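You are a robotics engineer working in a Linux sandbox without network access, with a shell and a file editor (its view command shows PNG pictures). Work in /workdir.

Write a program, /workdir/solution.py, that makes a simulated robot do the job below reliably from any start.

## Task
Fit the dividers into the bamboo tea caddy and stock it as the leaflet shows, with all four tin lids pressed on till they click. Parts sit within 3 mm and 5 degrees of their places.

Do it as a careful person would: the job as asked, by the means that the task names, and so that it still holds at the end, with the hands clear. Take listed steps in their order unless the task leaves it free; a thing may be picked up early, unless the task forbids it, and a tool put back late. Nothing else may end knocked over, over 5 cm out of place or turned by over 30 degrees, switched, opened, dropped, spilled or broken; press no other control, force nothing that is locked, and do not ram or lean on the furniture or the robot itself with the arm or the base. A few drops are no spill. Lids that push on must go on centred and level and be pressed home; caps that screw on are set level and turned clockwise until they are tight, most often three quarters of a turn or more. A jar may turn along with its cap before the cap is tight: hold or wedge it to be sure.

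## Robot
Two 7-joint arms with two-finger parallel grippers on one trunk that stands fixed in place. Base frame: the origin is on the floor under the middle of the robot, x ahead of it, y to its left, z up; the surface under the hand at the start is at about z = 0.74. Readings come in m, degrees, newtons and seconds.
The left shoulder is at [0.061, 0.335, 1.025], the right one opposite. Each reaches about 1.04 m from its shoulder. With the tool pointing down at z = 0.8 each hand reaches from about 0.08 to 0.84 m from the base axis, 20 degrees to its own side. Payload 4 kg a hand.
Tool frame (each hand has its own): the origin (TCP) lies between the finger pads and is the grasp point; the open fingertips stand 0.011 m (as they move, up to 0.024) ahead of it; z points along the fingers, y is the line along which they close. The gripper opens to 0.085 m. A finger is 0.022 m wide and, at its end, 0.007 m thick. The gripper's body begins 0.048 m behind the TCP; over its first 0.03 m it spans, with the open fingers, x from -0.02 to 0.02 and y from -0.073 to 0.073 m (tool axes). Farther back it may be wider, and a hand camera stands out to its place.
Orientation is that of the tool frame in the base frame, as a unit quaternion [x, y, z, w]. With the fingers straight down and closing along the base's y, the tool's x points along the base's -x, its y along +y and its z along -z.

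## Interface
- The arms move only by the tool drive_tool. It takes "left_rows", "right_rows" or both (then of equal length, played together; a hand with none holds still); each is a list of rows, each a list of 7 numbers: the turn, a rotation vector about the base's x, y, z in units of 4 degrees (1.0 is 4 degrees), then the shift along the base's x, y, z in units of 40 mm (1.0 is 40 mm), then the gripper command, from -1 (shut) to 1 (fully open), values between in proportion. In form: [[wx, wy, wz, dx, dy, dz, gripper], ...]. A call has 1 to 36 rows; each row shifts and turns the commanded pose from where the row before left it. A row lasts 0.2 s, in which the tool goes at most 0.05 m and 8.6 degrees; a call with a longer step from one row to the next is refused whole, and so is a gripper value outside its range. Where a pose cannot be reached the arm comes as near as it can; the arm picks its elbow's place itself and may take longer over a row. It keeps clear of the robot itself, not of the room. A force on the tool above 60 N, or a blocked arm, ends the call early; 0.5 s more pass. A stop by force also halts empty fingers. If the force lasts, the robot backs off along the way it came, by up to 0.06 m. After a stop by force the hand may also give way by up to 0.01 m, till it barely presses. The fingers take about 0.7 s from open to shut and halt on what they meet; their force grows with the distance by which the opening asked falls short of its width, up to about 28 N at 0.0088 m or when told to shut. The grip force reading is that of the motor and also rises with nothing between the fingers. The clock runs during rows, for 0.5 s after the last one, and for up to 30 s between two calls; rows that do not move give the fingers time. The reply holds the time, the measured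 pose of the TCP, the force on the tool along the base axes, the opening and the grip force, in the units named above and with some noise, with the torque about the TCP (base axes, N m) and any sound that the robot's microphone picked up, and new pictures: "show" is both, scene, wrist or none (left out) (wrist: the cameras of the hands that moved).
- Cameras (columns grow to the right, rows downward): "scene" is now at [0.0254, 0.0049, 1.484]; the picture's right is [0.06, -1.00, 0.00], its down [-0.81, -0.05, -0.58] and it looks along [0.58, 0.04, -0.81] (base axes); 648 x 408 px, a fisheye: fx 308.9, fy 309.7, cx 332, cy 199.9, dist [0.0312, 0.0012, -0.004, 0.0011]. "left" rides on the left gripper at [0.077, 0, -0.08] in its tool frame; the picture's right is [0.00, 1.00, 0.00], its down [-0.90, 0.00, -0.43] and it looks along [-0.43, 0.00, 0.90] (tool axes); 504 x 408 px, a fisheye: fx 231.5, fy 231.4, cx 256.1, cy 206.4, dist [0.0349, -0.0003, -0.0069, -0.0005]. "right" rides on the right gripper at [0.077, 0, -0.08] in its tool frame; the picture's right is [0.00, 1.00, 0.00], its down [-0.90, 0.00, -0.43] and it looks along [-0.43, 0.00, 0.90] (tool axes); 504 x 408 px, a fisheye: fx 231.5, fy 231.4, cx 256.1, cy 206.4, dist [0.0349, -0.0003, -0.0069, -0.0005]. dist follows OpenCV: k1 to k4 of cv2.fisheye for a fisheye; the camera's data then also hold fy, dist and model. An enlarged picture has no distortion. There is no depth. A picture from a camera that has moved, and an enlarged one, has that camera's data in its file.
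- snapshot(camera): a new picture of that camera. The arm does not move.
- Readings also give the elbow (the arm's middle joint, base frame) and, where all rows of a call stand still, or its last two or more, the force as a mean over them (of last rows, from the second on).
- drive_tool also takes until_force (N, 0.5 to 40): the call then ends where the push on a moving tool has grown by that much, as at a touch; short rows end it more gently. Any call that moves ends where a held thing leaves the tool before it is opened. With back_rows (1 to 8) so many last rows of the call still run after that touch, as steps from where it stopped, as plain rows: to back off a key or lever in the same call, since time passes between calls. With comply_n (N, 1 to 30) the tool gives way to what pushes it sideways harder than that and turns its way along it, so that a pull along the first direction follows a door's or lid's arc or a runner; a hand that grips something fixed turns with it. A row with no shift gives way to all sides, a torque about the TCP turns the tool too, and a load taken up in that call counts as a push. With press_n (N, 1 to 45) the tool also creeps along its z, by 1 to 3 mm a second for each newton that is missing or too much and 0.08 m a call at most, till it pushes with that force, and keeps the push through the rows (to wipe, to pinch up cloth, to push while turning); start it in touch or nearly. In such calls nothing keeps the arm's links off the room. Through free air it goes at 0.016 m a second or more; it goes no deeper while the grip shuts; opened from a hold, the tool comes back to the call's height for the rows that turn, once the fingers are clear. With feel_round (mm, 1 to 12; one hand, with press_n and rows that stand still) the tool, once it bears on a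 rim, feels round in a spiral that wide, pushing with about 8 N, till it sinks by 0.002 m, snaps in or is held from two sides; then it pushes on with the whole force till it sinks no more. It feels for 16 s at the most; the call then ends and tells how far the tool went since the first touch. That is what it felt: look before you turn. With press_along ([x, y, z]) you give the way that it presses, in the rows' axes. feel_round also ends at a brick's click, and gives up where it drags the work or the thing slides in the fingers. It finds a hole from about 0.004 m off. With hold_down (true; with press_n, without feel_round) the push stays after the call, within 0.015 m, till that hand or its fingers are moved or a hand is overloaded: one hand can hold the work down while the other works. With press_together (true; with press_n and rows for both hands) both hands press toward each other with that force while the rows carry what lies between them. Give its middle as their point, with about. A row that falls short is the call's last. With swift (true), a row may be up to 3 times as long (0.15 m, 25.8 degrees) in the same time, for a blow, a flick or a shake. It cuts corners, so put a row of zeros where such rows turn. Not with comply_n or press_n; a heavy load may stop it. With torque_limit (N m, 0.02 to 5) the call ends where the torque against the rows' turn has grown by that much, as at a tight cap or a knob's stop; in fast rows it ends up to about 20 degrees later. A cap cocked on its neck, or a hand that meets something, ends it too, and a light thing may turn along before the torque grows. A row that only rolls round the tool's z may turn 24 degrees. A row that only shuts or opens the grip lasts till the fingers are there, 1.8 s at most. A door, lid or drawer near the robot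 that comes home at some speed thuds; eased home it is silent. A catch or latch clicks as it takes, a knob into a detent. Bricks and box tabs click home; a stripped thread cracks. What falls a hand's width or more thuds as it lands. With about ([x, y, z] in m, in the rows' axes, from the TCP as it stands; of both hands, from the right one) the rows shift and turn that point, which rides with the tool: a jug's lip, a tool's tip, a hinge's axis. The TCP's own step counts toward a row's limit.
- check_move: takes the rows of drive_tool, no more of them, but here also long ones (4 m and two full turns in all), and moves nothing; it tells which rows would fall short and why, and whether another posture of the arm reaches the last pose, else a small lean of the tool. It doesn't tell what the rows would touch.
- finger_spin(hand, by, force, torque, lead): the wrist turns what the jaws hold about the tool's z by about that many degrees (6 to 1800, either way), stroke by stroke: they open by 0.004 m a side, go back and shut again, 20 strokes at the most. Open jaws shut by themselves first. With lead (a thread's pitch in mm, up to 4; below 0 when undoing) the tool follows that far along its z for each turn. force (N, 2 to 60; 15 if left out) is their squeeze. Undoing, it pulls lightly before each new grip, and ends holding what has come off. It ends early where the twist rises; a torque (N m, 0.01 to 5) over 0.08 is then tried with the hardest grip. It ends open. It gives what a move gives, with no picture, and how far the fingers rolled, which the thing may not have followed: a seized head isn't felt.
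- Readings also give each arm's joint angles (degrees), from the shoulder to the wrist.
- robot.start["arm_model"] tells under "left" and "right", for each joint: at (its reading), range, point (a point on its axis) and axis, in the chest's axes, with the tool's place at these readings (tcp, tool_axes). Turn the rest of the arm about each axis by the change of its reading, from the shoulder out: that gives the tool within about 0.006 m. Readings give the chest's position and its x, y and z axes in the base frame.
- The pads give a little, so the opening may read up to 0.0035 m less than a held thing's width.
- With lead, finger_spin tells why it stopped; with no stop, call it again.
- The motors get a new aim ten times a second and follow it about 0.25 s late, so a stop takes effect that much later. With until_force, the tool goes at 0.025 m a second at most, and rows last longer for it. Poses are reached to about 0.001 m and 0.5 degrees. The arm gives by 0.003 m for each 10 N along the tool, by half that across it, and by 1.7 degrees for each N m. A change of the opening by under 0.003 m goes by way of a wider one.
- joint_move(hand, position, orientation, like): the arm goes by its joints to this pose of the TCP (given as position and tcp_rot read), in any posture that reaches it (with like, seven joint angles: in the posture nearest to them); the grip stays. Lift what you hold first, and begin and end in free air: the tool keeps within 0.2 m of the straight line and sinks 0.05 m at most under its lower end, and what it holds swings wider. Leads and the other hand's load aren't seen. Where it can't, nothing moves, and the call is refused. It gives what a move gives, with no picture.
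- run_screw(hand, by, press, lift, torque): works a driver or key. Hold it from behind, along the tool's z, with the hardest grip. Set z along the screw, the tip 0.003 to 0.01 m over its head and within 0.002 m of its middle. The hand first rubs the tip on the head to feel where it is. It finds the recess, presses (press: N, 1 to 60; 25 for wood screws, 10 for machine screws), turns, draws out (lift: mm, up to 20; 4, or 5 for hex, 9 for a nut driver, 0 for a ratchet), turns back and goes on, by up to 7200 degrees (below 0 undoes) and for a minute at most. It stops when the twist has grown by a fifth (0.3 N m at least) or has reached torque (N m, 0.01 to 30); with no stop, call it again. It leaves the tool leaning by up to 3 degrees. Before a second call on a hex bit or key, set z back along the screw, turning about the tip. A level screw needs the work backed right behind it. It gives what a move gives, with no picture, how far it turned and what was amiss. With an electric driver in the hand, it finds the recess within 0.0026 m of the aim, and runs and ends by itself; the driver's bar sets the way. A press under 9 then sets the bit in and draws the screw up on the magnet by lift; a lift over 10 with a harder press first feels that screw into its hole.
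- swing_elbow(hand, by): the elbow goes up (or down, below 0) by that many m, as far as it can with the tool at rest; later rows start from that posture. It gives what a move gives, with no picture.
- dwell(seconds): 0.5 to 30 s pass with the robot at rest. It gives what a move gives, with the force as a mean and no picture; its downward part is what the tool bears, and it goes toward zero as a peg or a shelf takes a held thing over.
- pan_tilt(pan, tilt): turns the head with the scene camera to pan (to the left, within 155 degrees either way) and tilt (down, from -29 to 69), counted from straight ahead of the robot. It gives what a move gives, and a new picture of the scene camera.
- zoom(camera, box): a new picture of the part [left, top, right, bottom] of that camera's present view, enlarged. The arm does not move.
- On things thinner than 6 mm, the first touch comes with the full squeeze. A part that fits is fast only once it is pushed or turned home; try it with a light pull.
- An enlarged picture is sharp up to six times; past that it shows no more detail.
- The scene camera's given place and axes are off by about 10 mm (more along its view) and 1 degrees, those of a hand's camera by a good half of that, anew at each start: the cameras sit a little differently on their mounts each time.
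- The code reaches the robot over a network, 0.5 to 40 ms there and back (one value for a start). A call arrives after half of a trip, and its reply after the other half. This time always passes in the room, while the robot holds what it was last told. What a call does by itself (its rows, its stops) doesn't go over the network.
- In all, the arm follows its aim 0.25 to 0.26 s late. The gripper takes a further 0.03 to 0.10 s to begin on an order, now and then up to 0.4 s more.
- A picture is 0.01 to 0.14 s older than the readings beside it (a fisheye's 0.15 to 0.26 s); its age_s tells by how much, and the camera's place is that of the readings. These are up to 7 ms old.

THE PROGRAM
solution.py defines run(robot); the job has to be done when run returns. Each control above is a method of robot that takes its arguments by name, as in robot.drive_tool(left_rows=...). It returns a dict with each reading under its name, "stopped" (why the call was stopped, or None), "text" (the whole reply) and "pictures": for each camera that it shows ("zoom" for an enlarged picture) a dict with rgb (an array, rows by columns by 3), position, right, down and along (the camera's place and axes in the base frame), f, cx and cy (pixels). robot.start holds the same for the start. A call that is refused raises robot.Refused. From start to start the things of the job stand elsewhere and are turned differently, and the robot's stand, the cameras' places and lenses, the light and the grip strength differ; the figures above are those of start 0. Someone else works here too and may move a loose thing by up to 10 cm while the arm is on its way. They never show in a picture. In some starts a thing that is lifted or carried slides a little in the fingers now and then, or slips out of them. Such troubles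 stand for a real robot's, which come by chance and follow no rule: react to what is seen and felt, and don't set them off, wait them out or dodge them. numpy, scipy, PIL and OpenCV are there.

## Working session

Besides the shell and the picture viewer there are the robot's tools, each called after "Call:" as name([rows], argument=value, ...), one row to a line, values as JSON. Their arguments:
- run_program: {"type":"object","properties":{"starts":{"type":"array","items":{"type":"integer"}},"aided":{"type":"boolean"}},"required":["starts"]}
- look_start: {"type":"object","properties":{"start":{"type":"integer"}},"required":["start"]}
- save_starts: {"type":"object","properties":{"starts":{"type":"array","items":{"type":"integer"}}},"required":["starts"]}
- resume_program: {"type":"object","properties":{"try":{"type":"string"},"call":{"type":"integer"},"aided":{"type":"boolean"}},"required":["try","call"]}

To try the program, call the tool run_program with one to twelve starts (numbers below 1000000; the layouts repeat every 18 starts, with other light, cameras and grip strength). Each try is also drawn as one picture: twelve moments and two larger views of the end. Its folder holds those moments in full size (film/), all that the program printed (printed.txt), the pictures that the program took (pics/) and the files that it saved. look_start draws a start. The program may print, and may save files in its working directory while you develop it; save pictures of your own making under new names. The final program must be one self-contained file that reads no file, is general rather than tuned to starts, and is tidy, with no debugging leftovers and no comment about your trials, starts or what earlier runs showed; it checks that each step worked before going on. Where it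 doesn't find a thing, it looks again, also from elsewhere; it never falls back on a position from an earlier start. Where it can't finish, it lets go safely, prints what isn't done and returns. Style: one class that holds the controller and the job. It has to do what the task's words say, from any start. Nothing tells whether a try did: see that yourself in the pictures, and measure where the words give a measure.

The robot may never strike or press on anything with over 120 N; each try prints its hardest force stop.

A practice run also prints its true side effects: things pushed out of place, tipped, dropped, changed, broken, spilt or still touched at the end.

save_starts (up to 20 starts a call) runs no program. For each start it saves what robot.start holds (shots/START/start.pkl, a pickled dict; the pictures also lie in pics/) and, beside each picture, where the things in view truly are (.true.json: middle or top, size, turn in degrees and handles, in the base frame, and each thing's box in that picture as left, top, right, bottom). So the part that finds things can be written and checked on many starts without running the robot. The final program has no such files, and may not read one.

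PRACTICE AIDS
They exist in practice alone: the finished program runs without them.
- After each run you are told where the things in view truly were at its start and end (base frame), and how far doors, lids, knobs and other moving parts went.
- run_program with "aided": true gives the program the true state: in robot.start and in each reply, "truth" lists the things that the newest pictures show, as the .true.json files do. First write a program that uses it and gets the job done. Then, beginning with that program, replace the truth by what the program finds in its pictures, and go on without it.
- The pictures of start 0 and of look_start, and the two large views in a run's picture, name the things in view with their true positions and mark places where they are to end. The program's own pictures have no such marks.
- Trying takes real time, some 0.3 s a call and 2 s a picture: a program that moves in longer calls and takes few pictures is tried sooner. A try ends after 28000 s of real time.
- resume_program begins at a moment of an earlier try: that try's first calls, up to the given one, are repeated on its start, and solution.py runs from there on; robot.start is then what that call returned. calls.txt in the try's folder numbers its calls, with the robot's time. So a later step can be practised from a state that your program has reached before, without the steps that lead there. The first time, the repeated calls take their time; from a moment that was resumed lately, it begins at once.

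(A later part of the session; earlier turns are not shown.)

```bash
cd /workdir && sed -n 880,1260p main.py
```

```text
            self.follow_caddy(*views)
            side.F = caddy.F @ inverse(self.fit_caddy(side, 1.5).F) @ side.F
        if base and base is not caddy:
            base.F = fit(base.kind.wire, base.F, views, [.7, .7, 0, 0, 0, 0], self.solids(base)).F
            base.place = inverse(caddy.F) @ base.F
        turn = .4 * bool(thing.kind.turn)
        fits = [fit(thing.kind.wire, pose @ F, views, [reach, .4, 1.5 * reach, .3, reach, turn], self.solids(thing))
                for F in (held.gripped, held.F) for reach in (1.5, 7)]
        thing.F = max(fits, key=lambda f: f.count * (f.quality - .3)).F
        held.F = inverse(pose) @ thing.F

    # ------------------------------------------------------------ planning

    @staticmethod
    def crowding(points, solids):
        """A cost that grows as the points come near the solids; infinite where they would touch."""
        cost = 0.
        for F, solid in solids:
            middle = apply(F, solid.middle)
            near = points[points[:, 2] < middle[2] + solid.half[2] + .015]
            near = near[np.hypot(*(near - middle)[:, :2].T) < np.hypot(*solid.half[:2]) + .015]
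            gap = distance(near, F, solid).min() if len(near) else 1.
            if gap < .002:
                return np.inf
            cost += 3 * max(1 - gap / .012, 0) ** 2
        return cost

    def approach(self, thing, F, hand, grasp, room, solids):
        """The cheapest way for a hand to come down on a thing at F, or to set it down there."""
        kind, best = thing.kind, NS(cost=np.inf)
        own = hand_skin(kind.width, kind.width + room)
        laden = np.vstack([own, apply(inverse(grasp), np.vstack([skin(s, .008) for s in kind.solids]))])
        solids = [(G, s) for G, s in solids if np.linalg.norm((apply(G, s.middle) - F[:3, 3])[:2]) < .3 + np.hypot(*s.half[:2])]
        top = self.table + self.CLEAR + max(grasp[2, 3], .025)
        for turn in range(0, 360, kind.turn or 15):
            station = station_of(hand, F @ frame(yaw=turn) @ grasp)
            cost = strain(hand, station + self.RISE * LIFT)
            if cost < best.cost:
                way = column(hand, station, top)
                cost += strain(hand, way[-1]) / 4 + self.crowding(apply(hand_frame(station), own), solids)
            if cost < best.cost:
                drawn_in = [s for s in way if np.hypot(*(s - station)[:2]) > .002]
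                cost += max([self.crowding(apply(hand_frame(s), laden), solids) for s in drawn_in], default=0)
            if cost < best.cost:
                best = NS(cost=cost, turn=turn, station=station)
        return best

    def plans(self, thing, solids):
        """Every grip in which a thing can be taken from where it stands."""
        for hand in SHOULDER:
            for lean in self.LEANS:
                for offset in thing.kind.offsets:
                    grasp = grasp_of(thing.kind, lean, offset)
                    for room, penalty in ((.02, 0), (.012, 1)):
                        pick = self.approach(thing, thing.F, hand, grasp, room, solids)
                        if pick.cost < np.inf:
                            yield NS(thing=thing, hand=hand, grasp=grasp, room=room, pick=pick, aside=None, cost=pick.cost + penalty + (lean / 20) ** 2)
                            break

    def plan(self, thing, goal, *without):
        """The cheapest single move of a thing to a goal."""
        solids, best = self.solids(thing, *without), NS(cost=np.inf)
        for plan in sorted(self.plans(thing, solids), key=lambda p: p.cost):
            if plan.cost < best.cost:
                plan.put = self.approach(thing, goal, plan.hand, plan.grasp, .012, solids)
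                plan.cost += plan.put.cost
                best = min(best, plan, key=lambda p: p.cost)
        return best

    def bare_spots(self, thing):
        """Level, empty places on the table, those nearest to the middle of the robot's reach first."""
        for hand in SHOULDER:
            self.park(hand)
        grid = level_grid((.28, -.6, .86, .66), self.table, .004)
        seen = from_above(self.look('scene'), grid, self.solids())
        bare = (seen.weight[..., 0] > 0) & (np.linalg.norm(seen.edge, axis=2) < .4) & (seen.hsv[..., 2] > .4)
        room = cv2.distanceTransform(np.pad(bare, 1).astype(np.uint8), cv2.DIST_L2, 5)[1:-1, 1:-1] * .004
        spots = []
        for spot in sorted(grid[room > .75 * thing.kind.width + .006], key=lambda p: np.hypot(p[0] - .5, p[1])):
            if all(np.linalg.norm(spot - other) > .04 for other in spots):
                spots.append(spot)
        return spots

    def plan_aside(self, thing, worth):
        """The cheapest move of a thing to a bare spot; worth tells the cost of what follows, with the thing there."""
        start, best, options = thing.F, NS(cost=np.inf), 0
        for spot in self.bare_spots(thing):
            goal = frame(spot, yaw_of(self.caddy.F) if thing.kind.turn else 0)
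            plan = self.plan(thing, goal)
            if plan.cost < best.cost:
                thing.F = goal
                plan.cost, plan.aside = plan.cost + worth(), goal
                thing.F = start
                best = min(best, plan, key=lambda p: p.cost)
            options += best.cost < np.inf
            if options >= 6:
                break
        return best

    def ways_out(self, thing, solids):
        return min((p.cost for p in self.plans(thing, solids)), default=np.inf)

    def moves(self, parts, goal):
        """The moves that get one of the parts nearer to a goal, in the order in which they are preferred."""
        movable = [t for t in self.loose() if t.kind.family != 'divider']
        in_place = [(goal, s) for s in parts[0].kind.solids]
        for other in movable:        # a part that this one would shut in is taken out first
            solids = self.solids(other)
            if other.name != parts[0].name and not any(self.plans(other, solids + in_place)) and any(self.plans(other, solids)):
                yield self.plan_aside(other, lambda: self.ways_out(other, solids + in_place))
        yield min((self.plan(thing, goal) for thing in parts), key=lambda p: p.cost)
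        for thing in parts:          # a part that no grip takes all the way is set down in between
            if thing.kind.family != 'divider' and any(self.plans(thing, self.solids(thing))):
                yield self.plan_aside(thing, lambda: self.plan(thing, goal).cost)
        for thing in parts:          # a neighbour of the part or of its goal that is in the way is set aside
            near = [t for t in movable if t is not thing and min(np.linalg.norm((t.F - F)[:2, 3]) for F in (thing.F, goal)) < .22]
            for other in near:
                if self.plan(thing, goal, other).cost < np.inf:
                    yield self.plan_aside(other, lambda: self.plan(thing, goal).cost)
            for other in near:
                if self.ways_out(thing, self.solids(thing, other)) < self.ways_out(thing, self.solids(thing)):
                    yield self.plan_aside(other, lambda: self.ways_out(thing, self.solids(thing)))

    # ------------------------------------------------------------ handling

    def aim_at(self, plan, view):
        """Measures the thing of a plan anew. Returns the station for its grip and how well the thing showed."""
        thing, kind = plan.thing, plan.thing.kind
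        result = fit(kind.wire, thing.F, [view], [2, 2, 1, 0, 0, 1.5 * bool(kind.turn)], self.solids(thing))
        thing.F = result.F
        turns = plan.pick.turn + np.arange(0, 360, kind.turn or 360)
        stations = [station_of(plan.hand, thing.F @ frame(yaw=turn) @ plan.grasp) for turn in turns]
        return min(stations, key=lambda s: abs(s[3] - plan.pick.station[3])), result.quality

    def grip(self, plan):
        """Closes the fingers on the thing of a plan, after a look from afar and one from close by."""
        thing, hand, kind = plan.thing, plan.hand, plan.thing.kind
        self.gap[hand] = kind.width + plan.room
        self.travel(hand, column(hand, plan.pick.station, self.safe_height(hand))[-1])
        view = self.look(hand)
        if thing.place is not None:
            self.follow_caddy(view)
        elif self.follow_moved(view):
            raise RuntimeError('something has been moved')
        elif self.in_its_place(thing, view) is False:
            self.seek(thing)
            raise RuntimeError(f'the {thing.name} was not in its place')
        station, from_far = self.aim_at(plan, view)
        over, F = (kind.depth + .008) * LIFT, thing.F
        self.move(hand, column(hand, station + over, self.safe_height(hand))[::-1], .02, rest=3)
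        station, from_near = self.aim_at(plan, self.look(hand))
        if from_near < .45 * from_far:
            thing.F = F
            raise RuntimeError(f'the {thing.name} is no longer under the hand')
        if not self.feel(hand, [station + .8 * over, station], 6) and self.pose(hand)[2, 3] > station[2] + .004:
            raise RuntimeError(f'the fingers met something beside the {thing.name}')
        self.set_gap(hand, kind.width - kind.squeeze)
        least, origin = max(kind.width - .0045, .002), hand_frame(station) @ inverse(plan.grasp)
        if not least < self.now[hand + '_finger_gap'] < kind.width + .004:
            raise RuntimeError(f'the fingers missed the {thing.name}')
        F = inverse(self.pose(hand)) @ origin
        F = frame([F[0, 3], 0, F[2, 3]], pitch=np.degrees(np.arcsin(F[0, 2])))
        thing.place = None
        self.held = NS(thing=thing, hand=hand, F=F, gripped=F, least_gap=least, origin=origin,
                       skin=apply(F, np.vstack([skin(s, .01) for s in kind.solids])))

    def held_frame(self):
        return self.pose(self.held.hand) @ self.held.F

    def station_for(self, F):
        """The station that brings the held part to F."""
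        return station_of(self.held.hand, F @ inverse(self.held.F))

    def put(self, base, place):
        """Carries the held part to a place in the frame of its base, or, with no base, to a place on the table."""
        thing, hand = self.held.thing, self.held.hand
        fitting = thing.kind.family if base else None

        def target(height=0.):
            return (base.F @ place if base else place) @ frame(height * UP)

        self.move(hand, [self.station(hand) + .015 * LIFT], .008)
        self.travel(hand, column(hand, self.station_for(target()), self.safe_height(hand))[-1])
        if base:
            self.watch(OTHER[hand], target())
        self.inspect(base)
        entry = .02 if fitting == 'lid' else self.RISE
        self.move(hand, column(hand, self.station_for(target(entry)), self.safe_height(hand))[::-1], .02, rest=3)
        for _ in range(4):
            self.inspect(base)
            self.move(hand, [self.station_for(target(entry - .004))], .004)
            if fitting == 'divider':
                self.slot_in(hand, target())
            elif self.feel(hand, [self.station_for(target(.01))], 5):
                self.feel(hand, [self.station_for(target(-.008))], 4, .0015)
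            left = (self.held_frame() - target())[2, 3]
            if left < (.004 if fitting in ('divider', 'lid') else .012) and (fitting != 'lid' or self.press_on(base)):
                return
            self.move(hand, [self.station(hand) + .01 * LIFT, self.station_for(target(entry))], .01, rest=3)
        raise RuntimeError(f'the {thing.name} does not go in')

    def slot_in(self, hand, target):
        """Dips one end of a divider into its groove, slides it home there, levels it and pushes it down."""
        half, rim = self.held.thing.kind.solids[0].half[0], RIM - FLOOR
        dip = np.degrees(.011 / 2 / half)

        def at(along, height, pitch):
            return self.station_for(target @ frame([half + along, 0, height], pitch=pitch) @ frame([-half, 0, 0]))

        self.move(hand, [at(-.002, rim + .01, dip)], .003)
        if not self.feel(hand, [at(-.002, rim - .006, dip)], 7, .003):
            return
        self.drive(hand, paced([self.station(hand), at(.001, rim - .006, dip)], .0015))
        if self.feel(hand, [at(.001, rim - .007, 0), at(.001, .005, 0)], 12, .003):
            self.feel(hand, [at(.0005, -.005, 0)], 8, .0015)

    def press_on(self, tin):
        """Presses the held lid home. True if it clicked; the hand then holds the shut tin."""
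        held = self.held
        for force in (22, 20):
            self.feel(held.hand, [self.station(held.hand) - .015 * LIFT], force, .0015)
            if any(sound in self.now.get('heard', '') for sound in ('snap', 'click')):
                self.things = [t for t in self.things if t is not held.thing]
                tin.kind, tin.place = KINDS['shut tin'], None
                held.thing, held.origin = tin, tin.F
                held.F = held.gripped = held.F @ frame(-LID_SEAT * UP)
                return True
        return False

    def settle(self):
        """Sets the held part down anew in its compartment until the readings have it in the middle."""
        thing, hand, lead = self.held.thing, self.held.hand, np.zeros(3)
        goal = self.caddy.F @ thing.goal
        for attempt in range(5):
            F = self.held_frame()
            miss, askew = (F - goal)[:3, 3] * [1, 1, 0], wrap(yaw_of(F) - yaw_of(goal), thing.kind.turn or 1)
            if np.linalg.norm(miss) < .0007 + .0001 * attempt and abs(askew) < 1.5:
                return
            lead -= .4 * miss * bool(attempt)
            station = self.station_for(frame([*(goal[:3, 3] + lead)[:2], F[2, 3]], yaw_of(F) - askew))
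            self.move(hand, [self.station(hand) + .004 * LIFT, station + .004 * LIFT], .003)
            self.feel(hand, [station - .008 * LIFT], 3, .0015)

    def release(self):
        thing, hand, F, self.held = self.held.thing, self.held.hand, self.held_frame(), None
        thing.F = frame(F[:3, 3], yaw_of(F))
        self.set_gap(hand, thing.kind.width + .012)
        self.move(hand, [self.station(hand) + (thing.kind.depth + .005) * LIFT], .012)
        self.rise(hand, rest=3)

    def leave_in_caddy(self):
        """Centres the held part and lets go of it. Returns how far it then is off its place."""
        thing, hand = self.held.thing, self.held.hand
        if thing.kind.play:
            self.settle()
        self.release()
        view = self.look(hand)
        self.follow_caddy(view)
        return self.misfit(thing, [view])

    def misfit(self, thing, views):
        """Measures how far a part is off its goal, a degree counting as 0.6 mm; infinite if it is not down in it."""
        kind = thing.kind
        result = fit(kind.wire, thing.F, views, [2, 2, 1.5, .5, .5, 2 * bool(kind.turn)], self.solids(thing))
        found = inverse(self.caddy.F) @ result.F
        error = inverse(thing.goal) @ found
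        off = max(np.hypot(*error[:2, 3]), abs(wrap(yaw_of(error), kind.turn or 1)) * .0006)
        if result.quality < .2 or abs(error[2, 3]) > .004 or off > (.0035 if kind.family == 'divider' else .007):
            thing.F, thing.place = result.F, None
            return np.inf
        thing.place = frame([*found[:2, 3], thing.goal[2, 3]], yaw_of(found))
        thing.F = self.caddy.F @ thing.place
        return off * kind.play

    def recover(self):
        """Clears up after a move that failed: a part still held goes back, and one that slipped out is found again."""
        if self.held:
            self.put(None, self.held.origin)
            self.release()
        for hand in set(self.aim) - self.parked:
            if self.station(hand)[2] < self.safe_height(hand) - .005:
                self.set_gap(hand, max(self.gap[hand], min(self.now[hand + '_finger_gap'] + .012, self.gap[hand] + .022)))
                self.rise(hand, rest=3)
        if self.lost:
            thing, hand = self.lost.thing, self.lost.hand
            self.set_gap(hand, OPEN)
            if not self.locate(thing, [self.look(hand)], around(thing.F, .15 + thing.kind.solids[0].half[0])):
                self.seek(thing)
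            self.lost = None
        for hand in SHOULDER:
            self.park(hand)

    # ------------------------------------------------------------ the steps

    def persist(self, attempt, tries):
        """Repeats an attempt until it returns True."""
        for tried in range(tries):
            try:
                if tried:
                    self.recover()
                if attempt():
                    return
            except RuntimeError as trouble:
                print(f'Trying again: {trouble}.')
        raise LookupError(f'{tries} tries failed')

    def stock(self, parts, base, place):
        """Brings one of the parts to a place in the frame of its base."""
        def attempt():
            if base.kind is KINDS['shut tin']:
                return True
            plan = next((p for p in self.moves(parts, base.F @ place) if p.cost < np.inf), None)
            if plan is None:
                self.seek(parts[0])
                raise RuntimeError(f'there was no way to bring the {parts[0].name}')
            self.grip(plan)
            if plan.aside is not None:
                self.put(None, plan.aside @ frame(yaw=plan.put.turn))
                return self.release()
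            plan.thing.goal = place
            self.put(base, place @ frame(yaw=plan.put.turn))
            parts[:] = [plan.thing]
            return self.leave_in_caddy() < np.inf

        self.persist(attempt, 12)

    def review(self):
        """Looks at the stocked caddy from all round and corrects what is off its place. True if nothing was."""
        caddy = self.caddy
        for hand in SHOULDER:
            self.park(hand)
        views = self.caddy_views(self.nearer_hand(caddy.F))
        self.follow_caddy(*views[::-1])
        self.move_caddy(fit(caddy.kind.wire, caddy.F, views, [1.5, 1.5, .7, .1, .1, .5], self.solids(caddy)).F)
        misfits = [(t, self.misfit(t, views)) for t in self.things if t.goal is not None and t.kind.family != 'divider']
        for thing, off in misfits:
            if off == np.inf:
                self.stock([thing], caddy, thing.goal)
            elif off > self.ALLOWED:
                plan = self.plan(thing, thing.F)
                if plan.cost < np.inf:
                    self.grip(plan)
                    self.leave_in_caddy()
        return all(off <= self.ALLOWED for _, off in misfits)

    def stand_clear(self):
        """Sets down what a hand still holds and parks both arms."""
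        try:
            self.lost = None
            self.recover()
        except (RuntimeError, self.robot.Refused):
            if self.held:
                self.feel(self.held.hand, [self.station(self.held.hand) - (self.held_frame()[2, 3] - self.table + .005) * LIFT], 5)
                self.release()
        for hand in SHOULDER:
            self.park(hand)

    def run(self):
        to_do = [name for name, _, _ in STEPS] + ['the last check']
        try:
            self.persist(self.survey, 3)
            for name, base, place in STEPS:
                self.stock([t for t in self.loose() if t.name == name], next(t for t in self.things if t.name == base), place)
                to_do.pop(0)
            self.persist(self.review, 4)
        except (LookupError, self.robot.Refused) as trouble:
            print(f'Stopped: {trouble}. Not done:', ', '.join(to_do))
        self.stand_clear()


def run(robot):
    TeaCaddyJob(robot).run()
```

```bash
cd /workdir && cat dev/wrap.py dev/drop.py dev/show.py dev/ed.py dev/sum.sh dev/tplan.py
```

```text
"""development wrapper: logs what main.py does"""
import sys, time, pickle, traceback, functools, importlib, copy
sys.path.insert(0,'/workdir')
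import numpy as np
import main as M
np.set_printoptions(suppress=True,linewidth=200)
LOG=open('dev.txt','w')
def log(*a): print(*a,file=LOG,flush=True)
M.print=lambda *a:(log('  !!',*a),print(*a))
def fs(F): 
    e=M.Rotation.from_matrix(F[:3,:3]).as_euler('ZYX',degrees=True); return f"[{F[0,3]*1e3:.1f} {F[1,3]*1e3:.1f} {F[2,3]*1e3:.1f} | {e[0]:.1f} {e[1]:.1f} {e[2]:.1f}]"
class Tap:
    def __init__(s,r): s.r=r; s.start=r.start; s.Refused=r.Refused; s.n=0; s.truth=[]; s.keys=set(r.start)
    def __getattr__(s,n):
        def f(**k):
            o=getattr(s.r,n)(**k); s.n+=1
            if o.get('truth'): s.truth=o['truth']
            extra={a:b for a,b in o.items() if a not in s.keys and a not in('truth','taken') and 'mean force' not in a and 'joints allow' not in a and not a.startswith('stopped')}
            h=[a[:-5] for a in k if a.endswith('_rows')]
            if o.get('stopped') or extra or 'press_n' in k:
                log(f"     #{s.n} t={o.get('time_s')} {n}",{a:b for a,b in k.items() if 'rows' not in a},*[(o[x+'_position'],o[x+'_force'],o[x+'_finger_gap']) for x in h],(o.get('stopped') or '').split('; the commanded')[0].replace('the force on the tool changed by as much as was asked','touch'),extra or '')
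            return o
        return f
_fit=M.fit; _search=M.search; QUIET=[0]
def kname(w): return next((n for n,k in M.KINDS.items() if k.wire is w),'caddy+')
def fit(wire,F,views,spread,*a,**k):
    r=_fit(wire,F,views,spread,*a,**k)
    if not QUIET[0]: log(f"      fit {kname(wire)} q={r.quality:.2f} n={r.count} d={fs(M.inverse(F)@r.F)}")
    return r
def search(kind,views,area,*a,**k):
    R=_search(kind,views,area,*a,**k); r=R[0]
    if not QUIET[0] and (area[2]-area[0]>.36 or r.score<.6): log(f"      search {kname(kind.wire)} {r.score:.2f} {fs(r.F)}",[round(float(x.score),2) for x in R[1:]])
    return R
M.fit=fit; M.search=search
class Job(M.TeaCaddyJob):
    def true(s,t):
        c=[u for u in s.robot.truth if t.name.split()[0] in u['name'] and t.name.split()[-1] in u['name']]
        if not c: return ''
        u=min(c,key=lambda u:np.linalg.norm(u['centre'][:2]-t.F[:2,3]))
        F=M.frame(u['centre'],u['yaw']); mid=M.apply(t.F,[.0285,0,.022] if t.name=='caddy' else [0,0,M.KINDS[t.name].height/2])
        return f"TRUE-err {((mid-u['centre'])*1e3).round(1)} yaw {M.wrap(M.yaw_of(t.F)-u['yaw'],90) if t.kind.turn else 0:.1f} tilt {u['tilt']}"
    def look(s,c):
        v=super().look(c); v.n=s.robot.n
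        d={k:x for k,x in vars(v).items()}; d.pop('rgb')
        pickle.dump(dict(view=d,things=dump(s.things),held=s.held and (s.held.thing.name,s.held.F),truth=s.robot.truth,table=s.table,gains=s.gains,pose=None if c=='scene' else s.pose(c)),open(f'view{v.n:04d}.pkl','wb'))
        if s.things[2:]: log(f"    look #{v.n} {c}",'' if c=='scene' else f"land {fs(M.inverse(s.aim[c])@s.pose(c))} j {np.round(s.now[c+'_joint angles']).astype(int)}")
        return v
    def calibrate(s,c,v,fixed=None):
        QUIET[0]=1
        try: F=super().calibrate(c,v,fixed)
        finally: QUIET[0]=0
        log('calib',c,fs(s.mount[c]),fs(F)); return F
    def survey(s):
        if s.state: return True
        super().survey()
        for t in s.things: log('  ',t.name,fs(t.F),s.true(t))
        return True
    def save(s):
        pickle.dump(dict(things=dump(s.things),mount=s.mount,table=s.table,gap=s.gap,gains=s.gains,aim=s.aim,parked=s.parked),open(f'state{s.robot.n:04d}.pkl','wb'))
    def load(s,fn):
        D=pickle.load(open(fn,'rb')); s.things=undump(D.pop('things')); s.caddy=s.things[0]; vars(s).update(D)
    def head(s,name): log(f"== {name} #{s.robot.n} t={s.now['time_s']} real {time.time()-s.t0:.0f} cpu {time.process_time()-s.c0:.0f}"); s.save()
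    def stock(s,parts,base,place):
        s.head(parts[0].name)
        if s.limit is not None and s.done()>=s.limit: raise LookupError('dev limit')
        super().stock(parts,base,place)
    def done(s): return sum((t.place is not None)+(t.kind is M.KINDS['shut tin']) for t in s.things)
    def review(s):
        s.head('review'); r=super().review(); log('  FINAL',final(s.robot.truth)); return r
    def grip(s,p):
        log(f"  pick {p.thing.name} {p.hand} cost {p.cost:.1f} room {p.room} from {p.pick.station.round(3)} ({p.pick.cost:.1f}) to {p.put.station.round(3)} ({p.put.cost:.1f})",'ASIDE' if p.aside is not None else '')
        super().grip(p); log('  picked',s.now[p.hand+'_finger_gap'],s.now[p.hand+'_gripper_force'],s.now[p.hand+'_force'])
    def inspect(s,c):
        super().inspect(c); d=M.inverse(s.held.gripped)@s.held.F
        log('    held',fs(d),s.true(s.held.thing),'caddy',s.true(s.caddy),'SLID' if np.linalg.norm(d[:3,3])>.003 or M.tilt_of(d)>2.5 else '')
    def recover(s):
        t=s.lost and s.lost.thing
        if t:
            log('  LOST at',fs(t.F)); s.look('scene'); log('  LOST truth',[(u['name'],np.round(u['centre'],3).tolist(),u['yaw'],u['tilt']) for u in s.robot.truth if t.name.split()[0] in u['name'] and t.name.split()[-1] in u['name']])
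        super().recover()
    def settle(s):
        n=s.robot.n; super().settle(); log('    settle',(s.robot.n-n)//2,((s.held_frame()-s.caddy.F@s.held.thing.goal)[:3,3]*1e3).round(1))
    def misfit(s,t,views):
        r=super().misfit(t,views); log(f'  misfit {t.name} {r*1e3:.1f}',fs(M.inverse(s.caddy.F@t.goal)@t.F),s.true(t)); return r
def dump(T): return [(t.name,t.F,t.place,t.goal,kname(t.kind.wire)) for t in T]
def undump(T): return [M.NS(name=n,kind=M.KINDS[k],F=F,place=p,goal=g) for n,F,p,g,k in T]
def final(T):
    """true errors of tins and packets, in the frame of the dividers"""
    try:
        c=[u for u in T if 'caddy' in u['name']][0]; L=[u for u in T if 'long' in u['name']][0]
        C=M.frame(c['centre'],c['yaw'])@M.frame([-.0285,0,0]); out=[]
        for n,b,p in STEPS0[4:]:
            u=[u for u in T if n.split()[0] in u['name'] and n!='lid']
            if u: out.append(n[:3]+str(((M.apply(M.inverse(C),u[0]['centre'])-p[:3,3])[:2]*1e3).round(1)))
        return ' '.join(out)
    except Exception as e: return repr(e)
STEPS0=list(M.STEPS)
def go(robot,limit=None,state=None):
    j=Job(Tap(robot)); j.t0=time.time(); j.c0=time.process_time(); j.limit=limit; j.state=state
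    try:
        if state: j.load(state); M.STEPS[:]=M.STEPS[j.done():]
        j.run()
    except Exception: log(traceback.format_exc()); print(traceback.format_exc())
    log(f"END t={j.now['time_s']} real {time.time()-j.t0:.0f} cpu {time.process_time()-j.c0:.0f}")
"""development only: lays parts on their sides, to practise the recovery"""
from wrap import *
class Drop(Job):
    def tip(s,name,grasp_lean,lean,roll,size,pick=0):
        t=[t for t in s.loose() if t.name==name][pick]; s.head('drop '+name)
        plans=[p for p in s.plans(t,s.solids(t)) if abs(np.degrees(np.arcsin(p.grasp[2,0]))-grasp_lean)<1]
        if not plans: return log('no plan')
        p=min(plans,key=lambda p:p.cost); p.put=p.pick; h=p.hand
        spots=[q for q in s.bare_spots(M.NS(kind=M.NS(width=size))) if np.linalg.norm(q-M.SHOULDER[h])<.68 and all(np.linalg.norm(q-u)>.14 for u in s.used)]
        if not spots: return log('no spot')
        q=spots[0]; s.grip(p); s.used.append(q)
        st=np.r_[q[:2],1.,M.bearing(h,q)+s.rng.choice([-80,80]),lean,roll]; F=M.hand_frame(st)
        low=np.vstack([M.apply(F,s.held.skin)]); mid=M.apply(F,s.held.skin).mean(0); st[:2]+=q[:2]-mid[:2]
        st[2]+=max(s.table+.012-low[:,2].min(),s.table+.012-M.apply(F,M.hand_skin(M.OPEN))[:,2].min())
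        s.travel(h,M.column(h,st,s.safe_height(h))[-1]); s.move(h,[st],.02,2); s.held=None
        s.set_gap(h,t.kind.width+.025); s.rise(h); s.set_gap(h,M.OPEN)
        t.F=M.frame(q); n=s.robot.n; V=s.views_round(t.F)
        log('DROPPED',name,q.round(3),[v.n for v in V],[(np.round(u['centre'],3).tolist(),u['yaw'],u['tilt']) for u in s.robot.truth if name.split()[0] in u['name'] and name.split()[-1] in u['name']])
    def run(s):
        s.used=[]; s.rng=np.random.default_rng(1); s.persist(s.survey,3)
        for a in s.jobs:
            try: s.tip(*a)
            except Exception: log(traceback.format_exc()); s.held=None; s.recover()
        for h in M.SHOULDER: s.park(h)
        s.head('end')
def go(robot,sets):
    j=Drop(Tap(robot)); j.t0=time.time(); j.c0=time.process_time(); j.limit=j.state=None
    import os; j.jobs=sets[int(os.getcwd().split('start')[-1])]
    try: j.run()
    except Exception: log(traceback.format_exc())
"""show.py RUN call,call,... [scale] [nowire]: draws saved views with the believed wires"""
import sys,pickle; sys.path.insert(0,'/workdir')
from main import *
def load(run,n):
    D=pickle.load(open(f'/workdir/runs/{run}/view{n:04d}.pkl','rb')); v=NS(**D['view'])
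    if 'raw' not in D['view']: v.raw=v.rgb; v.rgb=v.rgb.astype('f4')
    else: develop(v,D['gains'][v.camera] if v.camera in D['gains'] else gains_for([v]))
    D['things']=[NS(name=t[0],kind=KINDS[t[4] if len(t)>3 else t[0]],F=t[1],place=t[2],goal=t[3] if len(t)>3 else None) for t in D['things']]; return v,NS(**D)
def draw(v,wires,k=1.5):
    im=cv2.resize(v.rgb.astype('u1'),None,fx=k,fy=k,interpolation=cv2.INTER_CUBIC)
    for W,F,col in wires:
        t=trace(v,W,F,np.zeros(6),[],0)
        if t:
            for u in (t.pixels+.5)*k-.5: cv2.circle(im,tuple(np.round(u*4).astype(int)),2,col,-1,cv2.LINE_AA,2)
    return im
def sheet(ims,cols=3,fn='/workdir/tmp/a.png'):
    h=max(i.shape[0] for i in ims); w=max(i.shape[1] for i in ims); cols=min(cols,len(ims))
    ims=[np.pad(i,((0,h-i.shape[0]),(0,w-i.shape[1]),(0,0))) for i in ims]; ims+=[ims[0]*0]*(-len(ims)%cols)
    cv2.imwrite(fn,np.vstack([np.hstack(ims[i:i+cols]) for i in range(0,len(ims),cols)])[...,::-1])
if __name__=='__main__':
    ims=[]
    for n in sys.argv[2].split(','):
        v,D=load(sys.argv[1],int(n))
        W=[(KINDS[D.held[0]].wire,D.pose@D.held[1],(0,255,255))] if D.held else [(t.kind.wire,t.F,(0,255,255)) for t in D.things]
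        ims.append(draw(v,[] if len(sys.argv)>4 else W,float(sys.argv[3]) if len(sys.argv)>3 else 1))
    sheet(ims)
def edit(*pairs,fn='/workdir/main.py'):
    s=open(fn).read()
    for a,b in zip(pairs[::2],pairs[1::2]):
        assert s.count(a)==1,(s.count(a),a)
        s=s.replace(a,b)
    open(fn,'w').write(s)
def method(name,new,fn='/workdir/main.py'):
    import re
    s=open(fn).read()
    m=re.search(r'^( *)def '+name+r'\(',s,re.M); ind=m.group(1)
    e=re.search(r'\n\n+(?= {0,%d}\S)'%len(ind),s[m.start():]); 
    end=m.start()+e.start() if e else len(s)
    open(fn,'w').write(s[:m.start()]+new.strip('\n')+s[end:])
#!/bin/bash
# sum.sh RUN : notable lines of all starts of a run
for d in /workdir/runs/$1*; do echo "#### $(basename $d)"; awk '/^==/{h=$0;next} /!!|LOST|reach|SLID|ASIDE|misfit.* (inf|[2-9]\.[0-9]) \[|Trace|Error|FINAL|END|thud/{if(h){print substr(h,1,26);h=""} print}' $d/dev.txt | sed 's/ caddy TRUE.*tilt [0-9]*//' | cut -c1-${2:-200} | uniq | head -${3:-30}; done
import sys,time,os; sys.path.insert(0,'/workdir'); os.chdir('/workdir')
from main import *; import truth
class J(TeaCaddyJob):
    def travel(s,hand,st,alone=True): s.post=st
    def pose(s,h): return s.P
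def world(s):
    j=J(NS(start={})); T=truth.truth(s)
    for t in T:
        n=t['name'].split(); name={'bamboo':'caddy','tin':'lid','stirrer':'stirrer pot'}.get(n[0],n[0]+' '+n[-1])
        F=frame([*t['centre'][:2],t['foot_top_z'][0]],t['yaw']+90*(n[0]=='short'))
        if name=='caddy': F=F@frame([-.0285,0,0])
        j.things.append(new_thing(name,F))
    j.caddy=j.things[0]; return j
if __name__=='__main__':
  for s in map(int,sys.argv[1:]):
    j=world(s); out=[]; t0=time.time()
    for name,base,place in STEPS:
        parts=[t for t in j.loose() if t.name==name]; goal=next(t for t in j.things if t.name==base).F@place
        if not parts: continue
        p=min((j.plan(t,goal) for t in parts),key=lambda p:p.cost)
        if p.cost<np.inf:
            t=p.thing; j.P=hand_frame(column(p.hand,p.put.station,.95)[-1]); j.held=NS(F=inverse(p.grasp),thing=t); G=goal@frame(yaw=p.put.turn); j.watch(OTHER[p.hand],G); j.held=None
            out.append(f"{name[:2]}:{p.hand[0]}{p.pick.station[4]:.0f}/{p.cost:.0f}w{abs(wrap(j.post[3]-yaw_of(G),180)):.0f}"+('!' if strain(OTHER[p.hand],j.post)>2 else ''))
        else:
            t=parts[0]; a=any(j.plans(t,j.solids(t))); t.F=goal; b=any(j.plans(t,j.solids(t))); out.append(f"{name[:2]}:"+('STAGE' if a and b else 'NOPICK' if b else 'NOPUT'))
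        t.F=goal; t.place=place
    print(s,' '.join(out))
```

```bash
cd /workdir && grep -n -B3 -A4 "slipped out" runs/01[5-9]_start*/dev.txt | grep -v "fit " | cut -c1-260 | head -90; ls runs | tr '\n' ' '
```

```text
runs/015_start13/dev.txt-749-    look #678 right land [-0.4 -1.0 -0.4 | -0.2 -0.4 0.2]
runs/015_start13/dev.txt-751-     #682 t=1334.1 drive_tool {} ([0.4095, 0.1874, 0.9246], [0.4, -1.3, 1.3], 0.0305) stopped in row 9 (right hand): the held thing left the tool 
runs/015_start13/dev.txt:752:  !! stirrer pot: the stirrer pot slipped out of the fingers
runs/015_start13/dev.txt-753-    look #684 right land [-0.4 -0.3 0.1 | 0.2 -0.2 0.1]
runs/015_start13/dev.txt-755-  pick stirrer pot right cost 0.0 room 0.02 from [ 0.41   0.186  0.804 60.     0.   ] (0.0) to [ 0.574 -0.143  0.812 72.931  0.   ] (0.0)
runs/015_start13/dev.txt-756-    look #686 right land [-0.4 -0.8 -1.0 | -0.1 -0.2 0.0]
--
runs/015_start13/dev.txt-811-  !! stirrer pot: the caddy is not where it was
runs/015_start13/dev.txt-812-     #738 t=1441.6 drive_tool {} ([0.4109, 0.1883, 0.95], [0.1, 0.2, 0.2], 0.0303) stopped in row 17 (right hand): the held thing left the tool {'heard': 'thud'}
runs/015_start13/dev.txt:813:  !! stirrer pot: the stirrer pot slipped out of the fingers
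runs/015_start13/dev.txt-814-    look #740 right land [0.0 0.0 0.0 | -0.0 0.0 0.0]
runs/015_start13/dev.txt-815-      search stirrer pot 0.51 [266.5 137.8 741.2 | 0.0 0.0 0.0]
runs/015_start13/dev.txt-816-    look #743 left land [-1.0 -0.7 0.6 | 0.1 0.5 -0.1]
runs/015_start13/dev.txt-817-    look #745 left land [0.7 -1.0 0.2 | 0.1 0.5 -0.1]
--
runs/016_start0/dev.txt-79-    held [-0.7 -0.3 -1.1 | 0.1 0.2 0.4] TRUE-err [-0.1 -1.1 -0.4] yaw -0.1 tilt 0 caddy TRUE-err [ 0.8  0.7 -0.6] yaw -0.4 tilt 0 
runs/016_start0/dev.txt-80-     #62 t=168.7 drive_tool {} ([0.4639, 0.2331, 0.9006], [-0.1, -0.1, -0.5], 0.0493) stopped in row 11 (left hand): the held thing left the tool {'heard': 'thud'}
runs/016_start0/dev.txt:81:  !! Trying again: the yellow packet slipped out of the fingers.
runs/016_start0/dev.txt-82-    look #66 left land [-0.2 -0.1 -0.3 | 0.0 -0.0 -0.1]
runs/016_start0/dev.txt-84-  pick long divider left cost 0.2 room 0.02 from [ 0.584  0.584  0.789 -1.331  0.   ] (0.1) to [  0.619   0.183   0.794 -91.388   0.   ] (0.1) 
runs/016_start0/dev.txt-85-    look #68 left land [0.5 0.1 -0.3 | -0.1 0.3 -0.1]
--
runs/016_start1/dev.txt-329-  picked 0.0176 18.2 [0.1, 0.7, -0.2]
runs/016_start1/dev.txt-330-     #276 t=568.1 drive_tool {} ([0.4892, 0.1496, 0.9199], [0.6, 0.3, 0.2], 0.0079)  {'heard': 'thud'}
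runs/016_start1/dev.txt:331:  !! Trying again: the lid slipped out of the fingers.
runs/016_start1/dev.txt-332-    look #278 left land [-0.7 0.6 0.0 | -0.0 0.1 0.2]
runs/016_start1/dev.txt-334-  pick lid left cost 1.0 room 0.02 from [  0.491   0.149   0.774 -30.      0.   ] (0.0) to [  0.658   0.154   0.839 -21.493   0.   ] (1.0) 
runs/016_start1/dev.txt-335-    look #280 left land [-0.2 0.2 -0.4 | -0.0 0.1 0.2]
--
runs/016_start1/dev.txt-373-  picked 0.0176 19.3 [1.4, 0.9, 1.7]
runs/016_start1/dev.txt-374-     #311 t=630.1 drive_tool {} ([0.6695, 0.2457, 0.9195], [-1.0, -4.3, 0.3], 0.008) stopped in row 12 (left hand): the held thing left the tool {'heard': 'thud'}
runs/016_start1/dev.txt:375:  !! Trying again: the lid slipped out of the fingers.
runs/016_start1/dev.txt-376-    look #313 left land [0.0 0.4 -0.0 | -0.0 0.0 0.1]
runs/016_start1/dev.txt-378-  pick lid left cost 1.0 room 0.02 from [ 0.692  0.398  0.775 30.     0.   ] (0.0) to [  0.65    0.086   0.838 -21.74    0.   ] (1.0) 
runs/016_start1/dev.txt-379-    look #315 left land [1.0 1.0 -0.4 | 0.3 0.0 0.4]
--
runs/016_start2/dev.txt-309-  picked 0.0569 41.7 [-0.1, -0.2, 0.5]
runs/016_start2/dev.txt-310-     #255 t=535.6 drive_tool {} ([0.4956, -0.2819, 0.9114], [0.2, 0.9, 0.7], 0.0468) stopped in row 8 (right hand): the held thing left the tool 
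runs/016_start2/dev.txt:311:  !! Trying again: the pink tin slipped out of the fingers.
runs/016_start2/dev.txt-312-    look #257 right land [-0.3 -0.3 -0.7 | -0.0 0.0 -0.0]
runs/016_start2/dev.txt-313-      search pink tin 0.50 [363.6 -416.1 740.8 | 0.0 0.0 0.0]
runs/016_start2/dev.txt-314-    look #260 left land [-0.9 0.4 0.3 | -0.1 -0.1 0.2]
runs/016_start2/dev.txt-315-    look #262 left land [-0.9 -1.0 0.2 | -0.1 -0.1 0.2]
002_start0 003_start0 004_start0 005_start0 006_start0 007_start0 008_start0 008_start6 009_start6 010_start3 010_start6 011_start1 011_start11 011_start13 011_start14 011_start15 011_start16 011_start17 011_start2 011_start4 011_start5 011_start7 011_start9 012_start5 012_start7 013_start13 013_start5 013_start7 014_start5 015_start1 015_start13 015_start7 016_start0 016_start1 016_start13 016_start17 016_start2 016_start6 017_start10 017_start11 017_start12 017_start14 017_start15 017_start16 017_start18 017_start3 017_start4 017_start5 017_start8 017_start9 020_start117 020_start119 020_start125 
```

```bash
cd /workdir && python3 dev/show.py 020_start117 89,91,93,95,111,113,115,117,66 1.2 nowire && sed -n 88,112p runs/020_start125/dev.txt | cut -c1-250
```

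```text
      fit lid q=0.90 n=60 d=[-0.0 -0.3 -0.5 | 0.0 0.0 0.0]
    look #56 right land [-0.0 -0.1 0.1 | 0.2 -0.2 -0.1] j [-34  82 -38  25   1  93 112]
      fit lid q=0.84 n=38 d=[0.8 -0.5 -0.2 | 0.0 0.0 0.0]
  picked 0.0179 33.6 [0.1, -0.2, -0.1]
     #60 t=156.9 drive_tool {} ([0.6092, -0.484, 0.9176], [-0.4, -1.1, -1.1], 0.0179)  {'right hand out of reach, approached as far as the arm can': 'row 21 (row 21: joint 6 at its end (1 is at the shoulder); short by 0.009 m and 3.0 degrees)'}
Traceback (most recent call last):
  File "/workdir/dev/drop.py", line 22, in run
    try: s.tip(*a)
         ~~~~~^^^^
  File "/workdir/dev/drop.py", line 15, in tip
    s.travel(h,M.column(h,st,s.safe_height(h))[-1]); s.move(h,[st],.02,2); s.held=None
    ~~~~~~~~^^^^^^^^^^^^^^^^^^^^^^^^^^^^^^^^^^^^^^^
  File "/workdir/main.py", line 629, in travel
    self.cross(hand, station)
    ~~~~~~~~~~^^^^^^^^^^^^^^^
  File "/workdir/main.py", line 639, in cross
    return self.move(hand, way, rest=3)
           ~~~~~~~~~^^^^^^^^^^^^^^^^^^^
  File "/workdir/main.py", line 601, in move
    raise RuntimeError(f'the {hand} hand fell short')
RuntimeError: the right hand fell short

== drop stirrer pot #61 t=160.9 real 192 cpu 71
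no plan
== drop blue tin #61 t=160.9 real 192 cpu 71
```

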